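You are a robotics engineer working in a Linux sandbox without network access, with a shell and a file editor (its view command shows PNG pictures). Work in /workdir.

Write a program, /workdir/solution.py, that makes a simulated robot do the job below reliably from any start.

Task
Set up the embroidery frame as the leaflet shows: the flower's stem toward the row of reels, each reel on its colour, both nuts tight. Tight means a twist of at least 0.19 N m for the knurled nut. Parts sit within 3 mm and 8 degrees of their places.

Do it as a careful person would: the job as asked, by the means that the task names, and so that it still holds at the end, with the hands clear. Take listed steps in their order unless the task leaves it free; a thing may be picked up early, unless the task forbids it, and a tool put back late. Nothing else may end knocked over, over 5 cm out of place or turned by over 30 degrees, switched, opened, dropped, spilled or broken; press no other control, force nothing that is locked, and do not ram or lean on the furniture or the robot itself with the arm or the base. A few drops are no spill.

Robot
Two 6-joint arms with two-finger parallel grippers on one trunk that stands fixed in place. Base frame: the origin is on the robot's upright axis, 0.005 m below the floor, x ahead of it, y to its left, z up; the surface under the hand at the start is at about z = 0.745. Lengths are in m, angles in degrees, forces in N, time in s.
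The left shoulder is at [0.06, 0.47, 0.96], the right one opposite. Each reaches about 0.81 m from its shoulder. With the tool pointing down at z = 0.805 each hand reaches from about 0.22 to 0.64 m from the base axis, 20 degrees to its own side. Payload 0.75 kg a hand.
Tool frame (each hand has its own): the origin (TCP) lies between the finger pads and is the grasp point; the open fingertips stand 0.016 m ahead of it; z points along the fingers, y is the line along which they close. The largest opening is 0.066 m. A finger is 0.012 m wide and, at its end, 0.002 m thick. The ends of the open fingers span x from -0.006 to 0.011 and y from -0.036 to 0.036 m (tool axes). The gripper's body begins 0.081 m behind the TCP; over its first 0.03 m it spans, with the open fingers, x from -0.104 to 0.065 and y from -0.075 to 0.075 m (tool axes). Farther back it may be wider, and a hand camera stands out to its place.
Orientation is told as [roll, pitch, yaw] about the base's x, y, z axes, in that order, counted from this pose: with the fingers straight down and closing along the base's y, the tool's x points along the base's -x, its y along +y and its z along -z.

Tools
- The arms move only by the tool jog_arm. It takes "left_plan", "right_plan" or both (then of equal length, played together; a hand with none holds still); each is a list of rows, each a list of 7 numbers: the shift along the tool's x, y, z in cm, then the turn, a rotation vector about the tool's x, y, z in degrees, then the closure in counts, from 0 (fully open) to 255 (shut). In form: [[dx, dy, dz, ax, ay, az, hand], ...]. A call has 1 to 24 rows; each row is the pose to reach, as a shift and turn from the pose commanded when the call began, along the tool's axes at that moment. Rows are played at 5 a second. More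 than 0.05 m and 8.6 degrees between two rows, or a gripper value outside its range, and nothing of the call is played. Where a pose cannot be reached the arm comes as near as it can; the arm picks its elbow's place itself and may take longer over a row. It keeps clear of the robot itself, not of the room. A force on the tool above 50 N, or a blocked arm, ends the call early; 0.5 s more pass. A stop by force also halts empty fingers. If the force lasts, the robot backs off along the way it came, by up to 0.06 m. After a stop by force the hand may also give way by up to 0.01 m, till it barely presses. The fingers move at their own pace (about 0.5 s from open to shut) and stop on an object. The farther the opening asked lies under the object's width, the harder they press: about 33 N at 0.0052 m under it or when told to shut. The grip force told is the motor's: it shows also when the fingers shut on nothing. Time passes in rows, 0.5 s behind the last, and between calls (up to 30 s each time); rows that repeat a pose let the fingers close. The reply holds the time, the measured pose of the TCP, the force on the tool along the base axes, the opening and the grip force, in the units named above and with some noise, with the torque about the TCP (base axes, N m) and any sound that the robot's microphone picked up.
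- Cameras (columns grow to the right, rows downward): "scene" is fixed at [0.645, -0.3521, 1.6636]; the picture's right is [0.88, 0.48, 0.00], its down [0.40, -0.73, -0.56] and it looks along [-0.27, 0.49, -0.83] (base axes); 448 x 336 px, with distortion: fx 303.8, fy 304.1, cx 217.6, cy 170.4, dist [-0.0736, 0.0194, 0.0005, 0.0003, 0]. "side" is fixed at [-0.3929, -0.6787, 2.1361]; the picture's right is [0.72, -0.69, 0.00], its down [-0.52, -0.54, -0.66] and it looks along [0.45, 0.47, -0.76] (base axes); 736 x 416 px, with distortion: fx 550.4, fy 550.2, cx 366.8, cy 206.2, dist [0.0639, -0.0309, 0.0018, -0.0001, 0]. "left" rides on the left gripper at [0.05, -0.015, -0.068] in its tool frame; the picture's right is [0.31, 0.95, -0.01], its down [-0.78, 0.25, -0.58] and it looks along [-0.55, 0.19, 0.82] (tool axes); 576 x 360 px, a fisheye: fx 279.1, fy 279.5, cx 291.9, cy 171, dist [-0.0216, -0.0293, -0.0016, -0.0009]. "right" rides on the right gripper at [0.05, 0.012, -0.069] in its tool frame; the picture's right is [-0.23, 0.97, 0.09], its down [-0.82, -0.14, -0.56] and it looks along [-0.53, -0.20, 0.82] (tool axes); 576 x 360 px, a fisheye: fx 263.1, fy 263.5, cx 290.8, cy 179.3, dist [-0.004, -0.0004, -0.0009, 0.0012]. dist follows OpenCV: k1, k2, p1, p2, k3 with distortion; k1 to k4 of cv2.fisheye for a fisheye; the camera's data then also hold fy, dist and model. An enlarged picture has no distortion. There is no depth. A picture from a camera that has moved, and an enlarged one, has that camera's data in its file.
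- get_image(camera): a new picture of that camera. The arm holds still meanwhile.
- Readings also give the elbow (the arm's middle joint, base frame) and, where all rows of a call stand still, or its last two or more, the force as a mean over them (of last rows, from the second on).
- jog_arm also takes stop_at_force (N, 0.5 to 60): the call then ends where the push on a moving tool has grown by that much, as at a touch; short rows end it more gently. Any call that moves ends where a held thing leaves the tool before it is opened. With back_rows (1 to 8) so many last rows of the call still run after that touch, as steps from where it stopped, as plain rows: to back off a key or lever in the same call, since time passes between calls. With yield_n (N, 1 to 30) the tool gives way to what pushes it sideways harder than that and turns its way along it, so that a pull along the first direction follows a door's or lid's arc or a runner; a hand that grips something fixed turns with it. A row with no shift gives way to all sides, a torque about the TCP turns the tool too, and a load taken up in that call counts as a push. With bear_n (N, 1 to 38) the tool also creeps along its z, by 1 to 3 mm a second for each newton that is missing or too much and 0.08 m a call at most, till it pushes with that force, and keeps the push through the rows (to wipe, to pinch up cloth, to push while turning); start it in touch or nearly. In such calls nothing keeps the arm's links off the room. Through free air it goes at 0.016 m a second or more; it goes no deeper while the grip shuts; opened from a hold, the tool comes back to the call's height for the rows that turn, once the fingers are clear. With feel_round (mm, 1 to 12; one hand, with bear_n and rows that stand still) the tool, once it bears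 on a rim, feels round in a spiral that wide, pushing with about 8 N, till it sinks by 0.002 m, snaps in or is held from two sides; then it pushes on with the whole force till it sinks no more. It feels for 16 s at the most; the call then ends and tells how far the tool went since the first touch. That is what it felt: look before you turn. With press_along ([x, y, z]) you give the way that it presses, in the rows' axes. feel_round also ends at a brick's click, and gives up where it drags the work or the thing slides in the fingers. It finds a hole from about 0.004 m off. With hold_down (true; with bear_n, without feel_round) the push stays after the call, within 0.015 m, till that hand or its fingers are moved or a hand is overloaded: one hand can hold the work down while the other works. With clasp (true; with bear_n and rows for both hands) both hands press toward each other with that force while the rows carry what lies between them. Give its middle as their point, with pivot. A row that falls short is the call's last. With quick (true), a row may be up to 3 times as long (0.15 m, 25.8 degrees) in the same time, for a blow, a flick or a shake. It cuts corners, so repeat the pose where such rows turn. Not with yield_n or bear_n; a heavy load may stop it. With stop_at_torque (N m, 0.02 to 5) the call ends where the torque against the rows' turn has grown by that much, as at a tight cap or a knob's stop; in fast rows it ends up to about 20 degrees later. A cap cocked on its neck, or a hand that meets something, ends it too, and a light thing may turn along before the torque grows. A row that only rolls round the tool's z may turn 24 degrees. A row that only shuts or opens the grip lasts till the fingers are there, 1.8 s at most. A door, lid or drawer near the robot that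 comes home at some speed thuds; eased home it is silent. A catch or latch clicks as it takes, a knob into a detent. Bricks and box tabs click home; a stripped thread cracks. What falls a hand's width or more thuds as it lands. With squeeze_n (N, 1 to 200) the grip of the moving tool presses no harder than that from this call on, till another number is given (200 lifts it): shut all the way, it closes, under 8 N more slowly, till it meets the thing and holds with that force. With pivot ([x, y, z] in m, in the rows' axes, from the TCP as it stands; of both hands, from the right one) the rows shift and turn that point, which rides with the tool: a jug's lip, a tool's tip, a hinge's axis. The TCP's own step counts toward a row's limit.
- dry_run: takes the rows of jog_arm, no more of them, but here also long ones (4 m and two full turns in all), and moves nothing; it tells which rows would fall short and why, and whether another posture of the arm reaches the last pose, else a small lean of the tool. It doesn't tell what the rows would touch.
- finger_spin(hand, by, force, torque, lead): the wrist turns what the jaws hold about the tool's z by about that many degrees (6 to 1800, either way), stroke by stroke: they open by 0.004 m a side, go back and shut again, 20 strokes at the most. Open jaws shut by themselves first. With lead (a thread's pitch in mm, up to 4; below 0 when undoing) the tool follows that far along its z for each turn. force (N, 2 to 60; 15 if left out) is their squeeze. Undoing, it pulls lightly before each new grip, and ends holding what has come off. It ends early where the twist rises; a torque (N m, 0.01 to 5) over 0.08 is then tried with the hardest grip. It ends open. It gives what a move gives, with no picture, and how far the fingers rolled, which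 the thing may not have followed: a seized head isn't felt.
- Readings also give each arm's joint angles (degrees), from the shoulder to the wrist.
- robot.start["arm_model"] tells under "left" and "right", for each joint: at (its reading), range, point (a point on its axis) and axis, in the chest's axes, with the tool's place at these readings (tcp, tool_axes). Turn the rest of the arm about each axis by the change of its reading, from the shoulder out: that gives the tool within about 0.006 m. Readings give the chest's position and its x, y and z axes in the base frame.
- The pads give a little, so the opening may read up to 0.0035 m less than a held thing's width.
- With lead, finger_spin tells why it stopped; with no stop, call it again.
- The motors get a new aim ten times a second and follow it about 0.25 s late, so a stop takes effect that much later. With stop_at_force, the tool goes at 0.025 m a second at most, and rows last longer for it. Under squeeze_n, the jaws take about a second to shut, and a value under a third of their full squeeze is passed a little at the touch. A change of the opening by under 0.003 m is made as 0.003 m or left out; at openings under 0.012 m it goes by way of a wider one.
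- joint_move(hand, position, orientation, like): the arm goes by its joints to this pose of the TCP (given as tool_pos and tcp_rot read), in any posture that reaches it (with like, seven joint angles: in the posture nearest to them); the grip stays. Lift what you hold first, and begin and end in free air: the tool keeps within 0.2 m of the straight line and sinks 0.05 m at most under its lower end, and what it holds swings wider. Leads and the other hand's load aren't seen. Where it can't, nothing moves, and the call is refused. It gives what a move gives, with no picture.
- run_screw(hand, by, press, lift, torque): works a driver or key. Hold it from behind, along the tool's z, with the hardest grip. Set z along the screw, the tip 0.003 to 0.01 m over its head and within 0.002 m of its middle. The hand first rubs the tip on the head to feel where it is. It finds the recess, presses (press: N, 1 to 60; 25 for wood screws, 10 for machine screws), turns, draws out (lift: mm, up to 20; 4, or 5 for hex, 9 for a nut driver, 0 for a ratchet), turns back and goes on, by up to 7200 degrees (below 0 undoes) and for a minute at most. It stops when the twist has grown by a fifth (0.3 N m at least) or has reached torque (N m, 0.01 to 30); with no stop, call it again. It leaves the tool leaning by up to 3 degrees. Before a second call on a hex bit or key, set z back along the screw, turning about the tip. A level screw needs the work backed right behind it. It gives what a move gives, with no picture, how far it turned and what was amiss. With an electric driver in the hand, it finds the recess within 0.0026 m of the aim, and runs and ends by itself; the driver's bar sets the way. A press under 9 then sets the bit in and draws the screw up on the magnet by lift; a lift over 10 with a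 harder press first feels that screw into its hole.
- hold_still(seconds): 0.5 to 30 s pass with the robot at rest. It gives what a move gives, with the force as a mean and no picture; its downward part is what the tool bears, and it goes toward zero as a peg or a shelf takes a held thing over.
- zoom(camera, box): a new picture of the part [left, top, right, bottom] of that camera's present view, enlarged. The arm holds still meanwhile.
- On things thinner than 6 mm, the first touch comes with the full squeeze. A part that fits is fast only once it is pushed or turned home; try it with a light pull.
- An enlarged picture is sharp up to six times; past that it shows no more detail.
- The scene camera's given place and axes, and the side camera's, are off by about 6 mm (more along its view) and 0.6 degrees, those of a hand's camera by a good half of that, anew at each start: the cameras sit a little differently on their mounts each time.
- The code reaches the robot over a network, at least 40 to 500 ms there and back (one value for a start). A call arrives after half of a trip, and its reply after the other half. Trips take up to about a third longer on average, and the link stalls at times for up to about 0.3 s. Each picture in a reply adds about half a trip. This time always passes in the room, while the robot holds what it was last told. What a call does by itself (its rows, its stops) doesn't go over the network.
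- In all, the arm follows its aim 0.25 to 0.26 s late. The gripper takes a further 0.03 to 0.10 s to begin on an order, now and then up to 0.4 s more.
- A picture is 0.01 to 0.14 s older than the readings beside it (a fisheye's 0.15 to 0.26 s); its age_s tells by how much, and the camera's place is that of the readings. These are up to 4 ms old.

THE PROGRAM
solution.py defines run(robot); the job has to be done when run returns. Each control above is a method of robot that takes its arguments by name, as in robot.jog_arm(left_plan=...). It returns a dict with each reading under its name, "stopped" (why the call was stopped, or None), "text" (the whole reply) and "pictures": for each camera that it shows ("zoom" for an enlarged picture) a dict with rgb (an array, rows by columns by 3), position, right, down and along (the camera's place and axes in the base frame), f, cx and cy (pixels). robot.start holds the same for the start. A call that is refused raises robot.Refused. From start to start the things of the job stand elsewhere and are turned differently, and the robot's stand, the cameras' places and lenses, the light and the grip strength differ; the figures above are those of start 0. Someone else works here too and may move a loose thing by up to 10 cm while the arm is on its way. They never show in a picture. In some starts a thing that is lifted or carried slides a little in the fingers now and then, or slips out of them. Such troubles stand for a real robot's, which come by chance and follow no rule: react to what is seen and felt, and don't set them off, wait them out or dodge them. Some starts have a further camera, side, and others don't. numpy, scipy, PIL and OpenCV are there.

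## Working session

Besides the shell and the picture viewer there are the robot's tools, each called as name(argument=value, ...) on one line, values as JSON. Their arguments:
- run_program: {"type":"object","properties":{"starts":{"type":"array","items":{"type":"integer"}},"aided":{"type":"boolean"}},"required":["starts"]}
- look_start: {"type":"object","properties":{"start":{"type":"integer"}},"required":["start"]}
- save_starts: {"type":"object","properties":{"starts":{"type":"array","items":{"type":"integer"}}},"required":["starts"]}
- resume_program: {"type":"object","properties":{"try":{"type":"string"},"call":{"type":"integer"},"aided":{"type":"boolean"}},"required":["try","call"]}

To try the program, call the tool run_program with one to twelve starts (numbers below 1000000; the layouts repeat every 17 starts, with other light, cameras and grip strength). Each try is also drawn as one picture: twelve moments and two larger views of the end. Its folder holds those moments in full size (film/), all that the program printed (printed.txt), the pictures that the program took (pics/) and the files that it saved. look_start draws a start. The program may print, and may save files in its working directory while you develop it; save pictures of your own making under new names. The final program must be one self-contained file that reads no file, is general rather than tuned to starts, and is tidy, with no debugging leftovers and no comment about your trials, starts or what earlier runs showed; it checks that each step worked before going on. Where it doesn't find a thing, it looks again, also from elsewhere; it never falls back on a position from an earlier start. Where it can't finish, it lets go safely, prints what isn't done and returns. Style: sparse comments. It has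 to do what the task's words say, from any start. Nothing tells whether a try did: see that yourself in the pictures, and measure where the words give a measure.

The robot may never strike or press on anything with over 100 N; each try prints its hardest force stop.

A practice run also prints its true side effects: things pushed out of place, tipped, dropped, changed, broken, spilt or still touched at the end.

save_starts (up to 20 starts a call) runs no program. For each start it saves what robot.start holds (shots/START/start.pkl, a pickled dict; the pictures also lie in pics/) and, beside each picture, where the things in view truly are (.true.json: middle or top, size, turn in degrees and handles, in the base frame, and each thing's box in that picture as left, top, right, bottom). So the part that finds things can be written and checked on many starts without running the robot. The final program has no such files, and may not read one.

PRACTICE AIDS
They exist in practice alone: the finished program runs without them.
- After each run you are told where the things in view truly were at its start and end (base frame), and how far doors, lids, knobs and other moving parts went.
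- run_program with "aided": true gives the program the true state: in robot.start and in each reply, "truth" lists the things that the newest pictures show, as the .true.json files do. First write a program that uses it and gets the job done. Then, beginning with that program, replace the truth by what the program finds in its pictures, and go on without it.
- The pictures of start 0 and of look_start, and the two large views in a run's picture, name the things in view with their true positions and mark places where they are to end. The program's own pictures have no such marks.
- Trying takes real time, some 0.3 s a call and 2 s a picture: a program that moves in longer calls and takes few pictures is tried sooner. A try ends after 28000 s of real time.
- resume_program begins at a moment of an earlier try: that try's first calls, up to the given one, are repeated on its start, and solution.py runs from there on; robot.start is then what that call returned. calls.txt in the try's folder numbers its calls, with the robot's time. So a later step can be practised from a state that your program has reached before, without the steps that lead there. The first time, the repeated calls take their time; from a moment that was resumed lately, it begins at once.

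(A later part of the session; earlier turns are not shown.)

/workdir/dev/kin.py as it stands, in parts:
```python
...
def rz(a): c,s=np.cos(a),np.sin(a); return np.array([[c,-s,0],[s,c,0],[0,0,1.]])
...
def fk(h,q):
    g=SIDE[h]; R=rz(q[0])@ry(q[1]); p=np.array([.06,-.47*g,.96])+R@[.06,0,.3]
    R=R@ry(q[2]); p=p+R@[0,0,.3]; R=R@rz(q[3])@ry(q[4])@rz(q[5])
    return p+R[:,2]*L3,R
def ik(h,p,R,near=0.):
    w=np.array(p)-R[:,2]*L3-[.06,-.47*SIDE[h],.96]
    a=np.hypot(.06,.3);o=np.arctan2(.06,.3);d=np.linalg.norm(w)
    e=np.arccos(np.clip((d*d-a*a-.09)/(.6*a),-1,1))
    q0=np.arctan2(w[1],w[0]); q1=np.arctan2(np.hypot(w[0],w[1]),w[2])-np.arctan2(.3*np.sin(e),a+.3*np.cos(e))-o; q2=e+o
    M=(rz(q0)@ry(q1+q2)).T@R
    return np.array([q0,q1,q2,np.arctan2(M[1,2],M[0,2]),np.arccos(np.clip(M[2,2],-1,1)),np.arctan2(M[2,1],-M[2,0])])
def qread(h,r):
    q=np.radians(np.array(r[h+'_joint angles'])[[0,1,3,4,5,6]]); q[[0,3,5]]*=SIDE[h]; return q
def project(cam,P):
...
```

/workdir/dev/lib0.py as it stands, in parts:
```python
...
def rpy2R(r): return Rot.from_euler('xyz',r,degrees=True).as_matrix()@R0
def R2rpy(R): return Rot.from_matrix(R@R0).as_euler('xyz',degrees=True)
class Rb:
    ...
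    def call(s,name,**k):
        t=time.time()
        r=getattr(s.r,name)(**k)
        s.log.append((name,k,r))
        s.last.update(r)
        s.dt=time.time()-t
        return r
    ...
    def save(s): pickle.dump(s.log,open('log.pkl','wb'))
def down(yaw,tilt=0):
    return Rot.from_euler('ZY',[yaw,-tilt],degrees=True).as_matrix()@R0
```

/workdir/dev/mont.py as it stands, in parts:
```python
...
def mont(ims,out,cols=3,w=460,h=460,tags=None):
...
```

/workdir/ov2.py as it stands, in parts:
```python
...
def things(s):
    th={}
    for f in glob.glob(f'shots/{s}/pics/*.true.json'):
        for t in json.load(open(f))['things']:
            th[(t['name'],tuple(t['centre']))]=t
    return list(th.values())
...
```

```bash
cd /workdir; cat > t.py <<'E'
import sys;sys.path.insert(0,'dev')
from kin import *;from lib0 import *;from ov2 import things
for s in sorted(map(int,os.listdir('shots')),key=lambda s:(s%17,s)):
    T=things(s);row=[];st=pickle.load(open(f'shots/{s}/start.pkl','rb'))
    for t in T:
        n=t['name'];x,y,_=t['centre']
        if any(k in n for k in('base','cradle','clamp','hooped','pincu')): row.append(f"{n.split()[-1][:4]} {x:.2f},{y:.2f},{t['yaw']:.0f}"+(f" s={t['size'][0]/.26:.2f}" if 'base' in n else ''))
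        if t['tilt']: print('TILT',t)
        if 'base' in n:
            P=np.array([[-92,35,0],[92,35,0],[-101,-76,0],[-56,-76,0],[-10,-76,0],[76,-73,0]])*t['size'][0]/260@rz(np.radians(t['yaw'])).T+[x,y,0]
            d=np.array([np.hypot(P[:,0]-.06,P[:,1]-y0) for y0 in(.47,-.47)])
            e=' '.join('LR'[i]+'%.0f'%(v*100) for i,v in zip(d.argmin(0),d.min(0)))
    print(s,len(st['pictures']),'|'.join(sorted(row)),e)
E
python3 t.py
```

```text
0 4 base 0.46,0.19,-85 s=0.94|crad 0.34,0.49,-85|embr 0.52,-0.10,-62|pinc 0.50,-0.20,-62|ring 0.68,0.45,-81 L47 L57 L38 L40 L43 L50
17 4 base 0.46,0.19,-85 s=0.94|crad 0.34,0.49,-85|embr 0.52,-0.10,-62|pinc 0.50,-0.20,-62|ring 0.68,0.45,-81 L47 L57 L38 L40 L43 L49
34 4 base 0.46,0.19,-85 s=0.94|crad 0.34,0.49,-85|embr 0.52,-0.10,-62|pinc 0.50,-0.20,-62|ring 0.68,0.45,-81 L47 L57 L38 L40 L43 L49
1 4 base 0.49,0.04,-119 s=1.06|crad 0.51,0.36,-119|embr 0.50,-0.22,-71|pinc 0.39,-0.38,8|ring 0.73,0.30,17 L63 R58 L51 L52 L53 L57
18 4 base 0.49,0.04,-119 s=1.06|crad 0.51,0.36,-119|embr 0.50,-0.22,-71|pinc 0.39,-0.38,8|ring 0.73,0.30,17 L63 R58 L51 L52 L53 L57
35 4 base 0.49,0.04,-119 s=1.06|crad 0.51,0.36,-119|embr 0.50,-0.22,-71|pinc 0.39,-0.38,8|ring 0.73,0.30,17 L63 R58 L51 L52 L53 L57
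2 4 base 0.48,-0.01,-108 s=0.93|crad 0.38,0.30,-96|embr 0.46,-0.25,-171|pinc 0.43,-0.39,-172|ring 0.72,0.23,-38 L63 R56 L53 L55 L57 R53
19 4 base 0.48,-0.01,-108 s=0.93|crad 0.38,0.30,-96|embr 0.46,-0.25,-171|pinc 0.43,-0.39,-172|ring 0.72,0.23,-38 L63 R56 L53 L55 L57 R53
36 4 base 0.48,-0.01,-108 s=0.93|crad 0.38,0.30,-96|embr 0.46,-0.25,-171|pinc 0.43,-0.39,-172|ring 0.72,0.23,-38 L63 R56 L53 L55 L57 R53
3 4 base 0.44,0.09,-82 s=1.03|crad 0.31,0.34,-66|embr 0.57,-0.12,-47|pinc 0.41,-0.09,-154|ring 0.60,0.41,45 L49 L63 L40 L44 L48 L56
20 4 base 0.44,0.09,-82 s=1.03|crad 0.31,0.34,-66|embr 0.57,-0.12,-47|pinc 0.41,-0.09,-154|ring 0.60,0.41,45 L49 L63 L40 L44 L48 L56
4 4 base 0.43,0.05,-79 s=1.08|crad 0.31,0.34,-105|embr 0.61,0.35,108|pinc 0.35,-0.17,-43|ring 0.50,-0.26,124 L50 R61 L43 L47 L52 R53
21 4 base 0.43,0.05,-79 s=1.08|crad 0.31,0.34,-105|embr 0.61,0.35,108|pinc 0.35,-0.17,-43|ring 0.50,-0.26,124 L50 R61 L43 L47 L52 R53
5 4 base 0.41,0.07,172 s=1.07|crad 0.36,0.33,-106|embr 0.51,-0.18,-63|pinc 0.32,-0.29,-2|ring 0.57,0.36,-46 L63 L49 L58 L53 L49 L42
22 4 base 0.41,0.07,172 s=1.07|crad 0.36,0.33,-106|embr 0.51,-0.18,-63|pinc 0.32,-0.29,-2|ring 0.57,0.36,-46 L63 L49 L58 L53 L49 L42
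6 4 base 0.42,0.20,-75 s=0.96|crad 0.31,0.45,-89|embr 0.60,0.52,-41|pinc 0.41,-0.16,-94|ring 0.52,-0.01,54 L41 L54 L33 L36 L40 L47
23 4 base 0.42,0.20,-75 s=0.96|crad 0.31,0.45,-89|embr 0.60,0.52,-41|pinc 0.41,-0.16,-94|ring 0.52,-0.01,54 L41 L54 L33 L36 L40 L47
7 4 base 0.47,0.04,-102 s=0.98|crad 0.39,0.33,-96|embr 0.50,-0.20,-67|pinc 0.29,-0.23,2|ring 0.66,0.33,-174 L58 R59 L48 L50 L53 R56
24 4 base 0.47,0.04,-102 s=0.98|crad 0.39,0.33,-96|embr 0.50,-0.20,-67|pinc 0.29,-0.23,2|ring 0.66,0.33,-174 L58 R59 L48 L50 L53 R56
8 4 base 0.46,0.06,-99 s=1.05|crad 0.40,0.36,-98|embr 0.53,-0.20,-105|pinc 0.39,-0.37,24|ring 0.59,0.31,-107 L56 R60 L45 L48 L51 R56
25 4 base 0.46,0.06,-99 s=1.05|crad 0.40,0.36,-98|embr 0.53,-0.20,-105|pinc 0.39,-0.37,24|ring 0.59,0.31,-107 L56 R60 L45 L48 L51 R56
9 4 base 0.38,0.10,-84 s=0.93|crad 0.27,0.37,-108|embr 0.46,-0.10,17|pinc 0.39,-0.32,2|ring 0.50,0.39,35 L44 L58 L37 L41 L44 L52
26 4 base 0.38,0.10,-84 s=0.93|crad 0.27,0.37,-108|embr 0.46,-0.10,17|pinc 0.39,-0.32,2|ring 0.50,0.39,35 L44 L58 L37 L41 L44 L52
10 4 base 0.39,-0.11,-90 s=0.97|crad 0.31,0.21,-78|embr 0.52,-0.36,-46|pinc 0.40,-0.28,87|ring 0.54,0.22,48 R58 R46 R53 R49 R46 R39
27 4 base 0.39,-0.11,-90 s=0.97|crad 0.31,0.21,-78|embr 0.52,-0.36,-46|pinc 0.40,-0.28,87|ring 0.54,0.22,48 R58 R46 R53 R49 R46 R39
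11 4 base 0.45,-0.12,-78 s=0.99|crad 0.36,0.16,-83|embr 0.60,-0.32,-85|pinc 0.63,-0.22,20|ring 0.56,0.22,109 R60 R52 R52 R49 R47 R43
28 4 base 0.45,-0.12,-78 s=0.99|crad 0.36,0.16,-83|embr 0.60,-0.32,-85|pinc 0.63,-0.22,20|ring 0.56,0.22,109 R60 R52 R52 R49 R47 R43
12 4 base 0.47,0.05,174 s=1.03|crad 0.43,0.35,-83|embr 0.71,0.37,-7|pinc 0.37,-0.36,-11|ring 0.53,-0.22,84 L69 L55 L63 L59 L55 L48
29 4 base 0.47,0.05,174 s=1.03|crad 0.43,0.35,-83|embr 0.71,0.37,-7|pinc 0.37,-0.36,-11|ring 0.53,-0.22,84 L69 L55 L63 L59 L55 L48
13 4 base 0.45,0.18,-97 s=0.99|crad 0.38,0.43,-66|embr 0.49,-0.12,-48|pinc 0.37,-0.13,-174|ring 0.63,0.42,165 L48 L56 L37 L39 L42 L47
30 4 base 0.45,0.18,-97 s=0.99|crad 0.38,0.43,-66|embr 0.49,-0.12,-48|pinc 0.37,-0.13,-174|ring 0.63,0.42,165 L48 L56 L37 L39 L42 L47
14 4 base 0.41,0.17,-89 s=1.04|crad 0.26,0.44,-94|embr 0.48,-0.10,-63|pinc 0.35,-0.05,-86|ring 0.58,0.43,39 L43 L55 L33 L36 L40 L47
31 4 base 0.41,0.17,-89 s=1.04|crad 0.26,0.44,-94|embr 0.48,-0.10,-63|pinc 0.35,-0.05,-86|ring 0.58,0.43,39 L43 L55 L33 L36 L40 L47
15 4 base 0.41,0.02,104 s=1.03|crad 0.27,0.28,-77|embr 0.56,-0.22,-37|pinc 0.54,0.16,21|ring 0.51,0.28,17 R52 L47 R61 R63 L62 L54
32 4 base 0.41,0.02,104 s=1.03|crad 0.27,0.28,-77|embr 0.56,-0.22,-37|pinc 0.54,0.16,21|ring 0.51,0.28,17 R52 L47 R61 R63 L62 L54
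16 4 base 0.40,0.06,-85 s=1.07|crad 0.28,0.32,-96|embr 0.49,-0.20,-53|pinc 0.40,-0.36,-76|ring 0.50,0.35,42 L48 R58 L40 L44 L48 R51
33 4 base 0.40,0.06,-85 s=1.07|crad 0.28,0.32,-96|embr 0.49,-0.20,-53|pinc 0.40,-0.36,-76|ring 0.50,0.35,42 L48 R58 L40 L44 L48 R51
```

```bash
cd /workdir; cat > dev/lib1.py <<'E'
class Tr:
    def __init__(s,b,h,p,R):
        s.b,s.h=b,h
        b.call('joint_move',hand=h,position=[float(x) for x in p],orientation=[float(x) for x in R2rpy(R)])
        s.q=ik(h,p,R); b.log[-1][2]['qc']=s.q.copy()
    def play(s,qs,**k):
        for i in range(0,len(qs),24):
            p0,Ra=fk(s.h,s.q);rows=[]
            for q in qs[i:i+24]:
                p,R=fk(s.h,q)
                rows.append([float(x) for x in (*(Ra.T@(p-p0)*100),*Rot.from_matrix(Ra.T@R).as_rotvec(degrees=True),s.b.grip[s.h])])
            r=s.b.call('jog_arm',**{s.h+'_plan':rows},**k); s.q=np.array(q); r['qc']=s.q.copy()
        return r
    def go(s,p,R):
        q=ik(s.h,p,R);p0,Ra=fk(s.h,s.q)
        n=int(max(np.linalg.norm(p-p0)/.025,np.degrees(np.abs(q-s.q).sum())/8,1))+1
        s.play([s.q+(q-s.q)*(i+1)/n for i in range(n)]+[q])
E
cat dev/lib0.py dev/kin.py dev/lib1.py > solution.py; cat >> solution.py <<'E'
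def run(robot):
    b=Rb(robot);h='left';rng=np.random.default_rng(0)
    B=np.array([t for t in robot.start['truth'] if 'base' in t['name']][0]['centre'])
    b.call('joint_move',hand='right',position=[.3,-.45,1.0],orientation=[0,0,0])
    a=Tr(b,h,np.array([.38,.3,1.02]),down(-20))
    hd=np.degrees(np.arctan2(B[1]-.47,B[0]-.06))
    n=0
    while n<36:
        yaw=hd+rng.uniform(-150,150)*(1 if n%2 else .4);tilt=rng.uniform(-25,25)
        R=down(yaw,tilt);z=rng.uniform(.92,1.0)
        ray=R@np.array([-.45,.1,.9]);p=B-[0,0,.03]-ray/-ray[2]*(z+.07-B[2]+.03)-R@[.05,-.015,-.07]+[*rng.normal(0,.02,2),0]
        q=np.degrees(ik(h,p,R))
        if q[2]<35 or q[4]<25 or q[4]>120 or abs(q[5])>170 or max((p+R@v)[0] for v in([-.1,.07,-.09],[-.1,-.07,-.09],[0,0,0]))>.62 or p[2]<.91: continue
        b.grip[h]=[0,0,150,230][n%4]
        a.go(p,R); b.call('get_image',camera=h); n+=1
        if n%3==0: b.call('zoom',camera=h,box=[180,0,420,240])
    b.grip[h]=0
    a.go(np.array([B[0]-.06,B[1]+.02,.92]),down(hd))
    for i in range(12): a.play([a.q])
    for j in range(6):
        for i,d in enumerate([1]*8+[-1]*16+[1]*8):
            a.play([a.q+np.eye(6)[j]*np.radians(.3*d)])
            if i%4==3: b.call('get_image',camera=h)
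    b.save()
E
```

```text
(no output)
```

run_program(starts=[0,14], aided=true)

```text
start 0: the program ran to its end; ended at 522 s after 359 calls; force stops 0; side effects: none; picture: runs/007_start0/film.png
truly, at the start (base frame, m): hoop frame base middle [0.461, 0.186, 0.799], turned -85.0 degrees; frame post middle [0.381, -0.148, 0.768], turned -134.0 degrees; frame post middle [0.34, -0.019, 0.768], turned -80.0 degrees; hoop cradle middle [0.336, 0.49, 0.754], turned -85.0 degrees; hooped flower embroidery middle [0.515, -0.099, 0.752], turned -62.0 degrees; clamp ring middle [0.679, 0.453, 0.75], turned -81.0 degrees; yellow floss reel middle [0.332, 0.045, 0.763], turned 160.0 degrees; green floss reel middle [0.284, -0.124, 0.763], turned -112.0 degrees; pink floss reel middle [0.404, -0.199, 0.763], turned -35.0 degrees; pincushion middle [0.497, -0.205, 0.762], turned -62.0 degrees; knurled nut middle [0.302, -0.197, 0.752], turned 152.0 degrees; knurled nut middle [0.438, -0.239, 0.752], turned -72.0 degrees; embroidery frame leaflet middle [0.715, 0.094, 0.877], turned -93.0 degrees
truly, at the end (base frame, m): hoop frame base middle [0.461, 0.186, 0.799], turned -85.0 degrees; frame post middle [0.381, -0.148, 0.768], turned -134.0 degrees; frame post middle [0.34, -0.019, 0.768], turned -80.0 degrees; hoop cradle middle [0.336, 0.49, 0.754], turned -85.0 degrees; hooped flower embroidery middle [0.515, -0.099, 0.752], turned -62.0 degrees; clamp ring middle [0.679, 0.453, 0.75], turned -81.0 degrees; yellow floss reel middle [0.332, 0.045, 0.763], turned 160.0 degrees; green floss reel middle [0.284, -0.124, 0.763], turned -112.0 degrees; pink floss reel middle [0.404, -0.199, 0.763], turned -35.0 degrees; pincushion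 middle [0.497, -0.205, 0.762], turned -62.0 degrees; knurled nut middle [0.302, -0.197, 0.752], turned 152.0 degrees; knurled nut middle [0.438, -0.239, 0.752], turned -72.0 degrees; blank card middle [0.342, -0.542, 0.758], turned -85.0 degrees; embroidery frame leaflet middle [0.715, 0.094, 0.877], turned -93.0 degrees; grey thread cone middle [0.627, -0.367, 0.803], turned -111.0 degrees; pattern card middle [0.599, -0.576, 0.758], turned -95.0 degrees

start 14: the program ran to its end; ended at 516 s after 358 calls; force stops 0; side effects: none; picture: runs/007_start14/film.png
truly, at the start (base frame, m): hoop frame base middle [0.405, 0.166, 0.805], turned -89.0 degrees; frame post middle [0.339, -0.16, 0.772], turned -85.0 degrees; frame post middle [0.248, -0.085, 0.772], turned -98.0 degrees; hoop cradle middle [0.262, 0.444, 0.756], turned -94.0 degrees; hooped flower embroidery middle [0.478, -0.103, 0.754], turned -63.0 degrees; clamp ring middle [0.58, 0.434, 0.751], turned 39.0 degrees; yellow floss reel middle [0.224, -0.008, 0.765], turned 143.0 degrees; green floss reel middle [0.43, -0.231, 0.765], turned -125.0 degrees; pink floss reel middle [0.24, 0.081, 0.765], turned -117.0 degrees; pincushion middle [0.351, -0.051, 0.765], turned -86.0 degrees; knurled nut middle [0.225, -0.24, 0.754], turned -134.0 degrees; knurled nut middle [0.335, -0.27, 0.754], turned -113.0 degrees; grey thread cone middle [0.387, 0.673, 0.804], turned -76.0 degrees; embroidery frame leaflet middle [0.653, 0.059, 0.878], turned -89.0 degrees
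truly, at the end (base frame, m): hoop frame base middle [0.405, 0.166, 0.805], turned -89.0 degrees; frame post middle [0.339, -0.16, 0.772], turned -85.0 degrees; frame post middle [0.248, -0.085, 0.772], turned -98.0 degrees; hoop cradle middle [0.262, 0.444, 0.756], turned -94.0 degrees; hooped flower embroidery middle [0.478, -0.103, 0.754], turned -63.0 degrees; clamp ring middle [0.58, 0.434, 0.751], turned 39.0 degrees; yellow floss reel middle [0.224, -0.008, 0.765], turned 143.0 degrees; green floss reel middle [0.43, -0.231, 0.765], turned -125.0 degrees; pink floss reel middle [0.24, 0.081, 0.765], turned -117.0 degrees; pincushion middle [0.351, -0.051, 0.765], turned -86.0 degrees; knurled nut middle [0.225, -0.24, 0.754], turned -134.0 degrees; knurled nut middle [0.335, -0.27, 0.754], turned -113.0 degrees; blank card middle [0.308, -0.603, 0.759], turned -102.0 degrees; embroidery frame leaflet middle [0.653, 0.059, 0.878], turned -89.0 degrees; pattern card middle [0.561, -0.632, 0.759], turned -70.0 degrees
```

```bash
cd /workdir; ls -la runs/*/log.pkl; python3 -c "import matplotlib; print(matplotlib.__version__)"
```

```text
-rw-r--r-- 1 agent agent  6679650 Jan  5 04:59 runs/003_start0/log.pkl
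-rw-r--r-- 1 agent agent 28205174 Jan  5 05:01 runs/004_start0/log.pkl
-rw-r--r-- 1 agent agent  6310619 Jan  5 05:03 runs/005_start0/log.pkl
-rw-r--r-- 1 agent agent 68306968 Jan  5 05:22 runs/007_start0/log.pkl
-rw-r--r-- 1 agent agent 68253362 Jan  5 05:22 runs/007_start14/log.pklTraceback (most recent call last):
  File "<string>", line 1, in <module>
    import matplotlib; print(matplotlib.__version__)
    ^^^^^^^^^^^^^^^^^
ModuleNotFoundError: No module named 'matplotlib'
```

```bash
cd /workdir; df -h . | tail -1; cat > dev/plot.py <<'E'
import numpy as np,cv2
COL=[(200,0,0),(0,0,220),(0,150,0),(0,140,220),(160,0,160),(0,0,0)]
def panel(series,title='',w=460,h=300,line=True):
    im=np.full((h,w,3),255,np.uint8)
    X=np.concatenate([np.asarray(s[0],float) for s in series]);Y=np.concatenate([np.asarray(s[1],float) for s in series])
    x0,x1,y0,y1=X.min(),X.max()+1e-9,Y.min(),Y.max()+1e-9
    P=lambda x,y:(int(45+(x-x0)/(x1-x0)*(w-55)),int(h-20-(y-y0)/(y1-y0)*(h-40)))
    for t in np.linspace(0,1,5):
        y=y0+t*(y1-y0);x=x0+t*(x1-x0)
        cv2.line(im,P(x0,y),P(x1,y),(225,225,225));cv2.putText(im,'%.3g'%y,(0,P(x0,y)[1]+4),0,.35,(0,0,0))
        cv2.line(im,P(x,y0),P(x,y1),(225,225,225));cv2.putText(im,'%.3g'%x,(P(x,y0)[0]-15,h-5),0,.35,(0,0,0))
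    for s,c in zip(series,COL*5):
        pts=[P(x,y) for x,y in zip(*s)]
        if line: cv2.polylines(im,[np.array(pts)],False,c,1,cv2.LINE_AA)
        for p in pts: cv2.circle(im,p,2,c,-1)
    cv2.putText(im,title,(50,13),0,.45,(0,0,0));return im
def sheet(ps,out,cols=3):
    ps=list(ps)
    while len(ps)%cols:ps.append(ps[0]*0+255)
    cv2.imwrite(out,np.vstack([np.hstack(ps[i:i+cols]) for i in range(0,len(ps),cols)]))
E
cat > t.py <<'E'
import sys;sys.path.insert(0,'dev')
from kin import *;from lib0 import *;from plot import *
np.set_printoptions(precision=2,suppress=True,linewidth=200)
h='left';ps=[[] for _ in range(12)]
for run in('007_start0','007_start14'):
    L=[r for n,k,r in pickle.load(open(f'runs/{run}/log.pkl','rb')) if 'qc' in r]
    qc=np.degrees([r['qc'] for r in L]);q=np.degrees([qread(h,r) for r in L])
    qi=np.degrees([ik(h,r[h+'_tool_pos'],rpy2R(r[h+'_tcp_rot'])) for r in L])
    print('ik-read',(qi-q).mean(0),(qi-q).std(0))
    for i in range(len(L)-205,len(L)-192): print(q[i]-qc[i],L[i][h+'_tool_pos'],L[i][h+'_contact_force'],L[i][h+'_ft_torque']) if run[-1]=='0' else 0
    for j in range(6):
        s=slice(len(L)-192+32*j-1,len(L)-192+32*j+32)
        ps[j].append((qc[s,j]-qc[s,j][0],q[s,j]-qc[s,j]))
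        n=len(L)-204
        ps[6+j].append((np.clip(np.diff(qc[:n,j]),-20,20),(q-qc)[1:n,j]))
sheet([panel(p,'joint %d'%(j%6),line=j<6) for j,p in enumerate(ps)],'pics/m1.png')
E
python3 t.py
```

```text
/dev/vda        252G  1.8G   80G   3% /
ik-read [ 0.   -0.1   0.11  0.   -0.05 -0.04] [0.03 0.04 0.05 0.05 0.06 0.05]
[-0.15  2.39 -0.26  0.1   0.48  0.04] [0.3989, 0.2071, 0.904] [11.6, -9.2, -0.9] [0.2, 0.24, 0.02]
[-0.15  2.39 -0.26  0.1   0.38  0.04] [0.3988, 0.2071, 0.904] [10.0, -8.5, -0.9] [0.2, 0.21, -0.01]
[-0.15  2.39 -0.26  0.1   0.38  0.04] [0.3988, 0.2071, 0.904] [10.2, -8.9, -0.6] [0.18, 0.19, 0.01]
[-0.15  2.39 -0.26  0.1   0.38  0.04] [0.3988, 0.2071, 0.904] [9.6, -9.0, -0.9] [0.18, 0.2, 0.02]
[-0.15  2.39 -0.26  0.1   0.38  0.04] [0.3988, 0.2071, 0.904] [10.4, -8.9, -1.5] [0.19, 0.2, 0.02]
[-0.15  2.39 -0.26  0.1   0.38  0.04] [0.3988, 0.2071, 0.904] [8.9, -7.7, -1.7] [0.2, 0.2, 0.03]
[-0.15  2.39 -0.26  0.1   0.38  0.04] [0.3988, 0.2071, 0.904] [10.4, -8.9, -0.3] [0.15, 0.19, 0.03]
[-0.15  2.39 -0.26  0.1   0.38  0.04] [0.3988, 0.2071, 0.904] [10.6, -8.5, -1.9] [0.17, 0.2, 0.04]
[-0.15  2.39 -0.26  0.1   0.38  0.04] [0.3988, 0.2071, 0.904] [11.0, -9.7, -1.4] [0.17, 0.19, 0.0]
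[-0.15  2.39 -0.26  0.1   0.38  0.04] [0.3988, 0.2071, 0.904] [11.0, -8.1, -1.3] [0.19, 0.21, 0.01]
[-0.15  2.39 -0.26  0.1   0.38  0.04] [0.3988, 0.2071, 0.904] [10.5, -7.5, -0.8] [0.18, 0.22, 0.03]
[-0.15  2.39 -0.26  0.1   0.38  0.04] [0.3988, 0.2071, 0.904] [10.0, -9.0, -1.1] [0.17, 0.2, 0.05]
[-0.15  2.39 -0.26  0.1   0.38  0.04] [0.3988, 0.2071, 0.904] [9.4, -8.4, 0.1] [0.18, 0.23, 0.04]
ik-read [ 0.   -0.11  0.12  0.01 -0.05 -0.04] [0.04 0.04 0.05 0.04 0.06 0.05]
```

View /workdir/pics/m1.png

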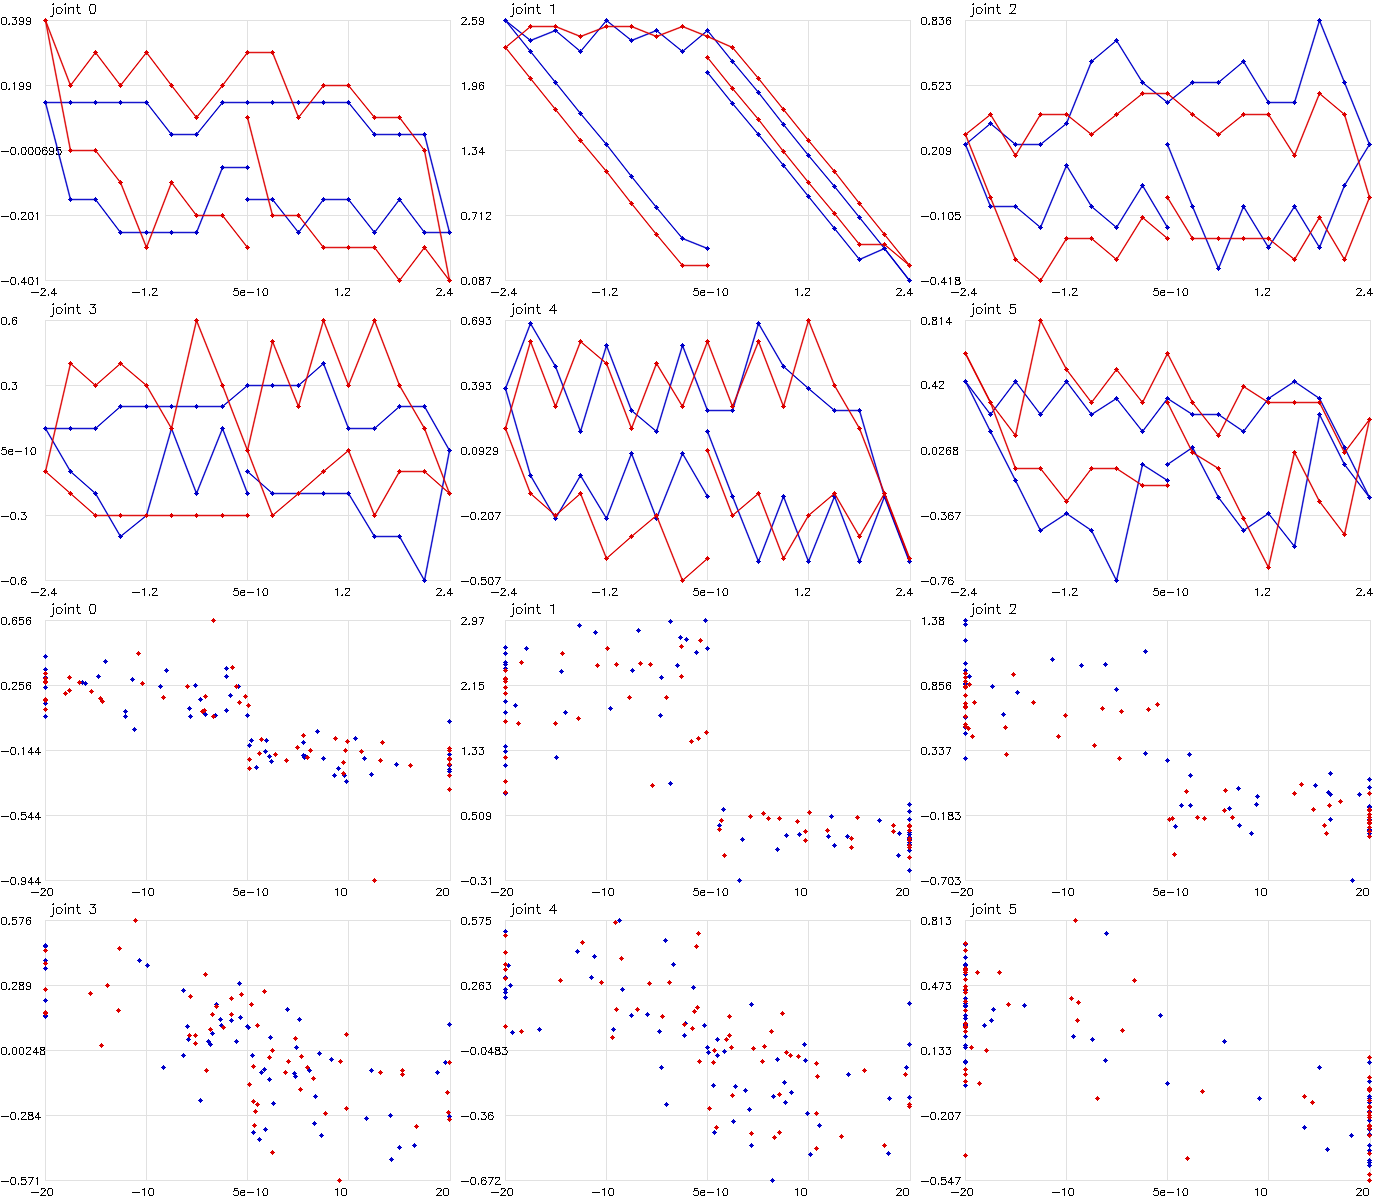

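```bash
cd /workdir; cat > t.py <<'E'
import sys;sys.path.insert(0,'dev')
from kin import *;from lib0 import *;from mont import *
h='left';ims=[]
for run in('007_start0','007_start14'):
    L=pickle.load(open(f'runs/{run}/log.pkl','rb'));n=0
    for i,(nm,k,r) in enumerate(L):
        if h+'_tool_pos' in r:last=r
        if nm=='get_image':
            n+=1
            if n in(2,3,4):
                c=r['pictures'][h];im=cv2.resize(c['rgb'],None,fx=2,fy=2,interpolation=cv2.INTER_CUBIC)
                im=(255*(im/255.)**.6).astype(np.uint8)
                R=rpy2R(last[h+'_tcp_rot']);w=last[h+'_gripper_width']/2
                for s in(-1,1):
                    P=np.array([[-.006,s*w,-.03],[-.006,s*w,0],[-.006,s*w,.016],[.006,s*w,.016],[.006,s*w,0],[.006,s*w,-.03]])@R.T+last[h+'_tool_pos']
                    cv2.polylines(im,[(project(c,P)*2+.5).astype(np.int32)],False,(0,255,0))
                ims.append(im)
mont(ims,'pics/m1.png',2,768,480)
E
python3 t.py
```

```text
(no output)
```

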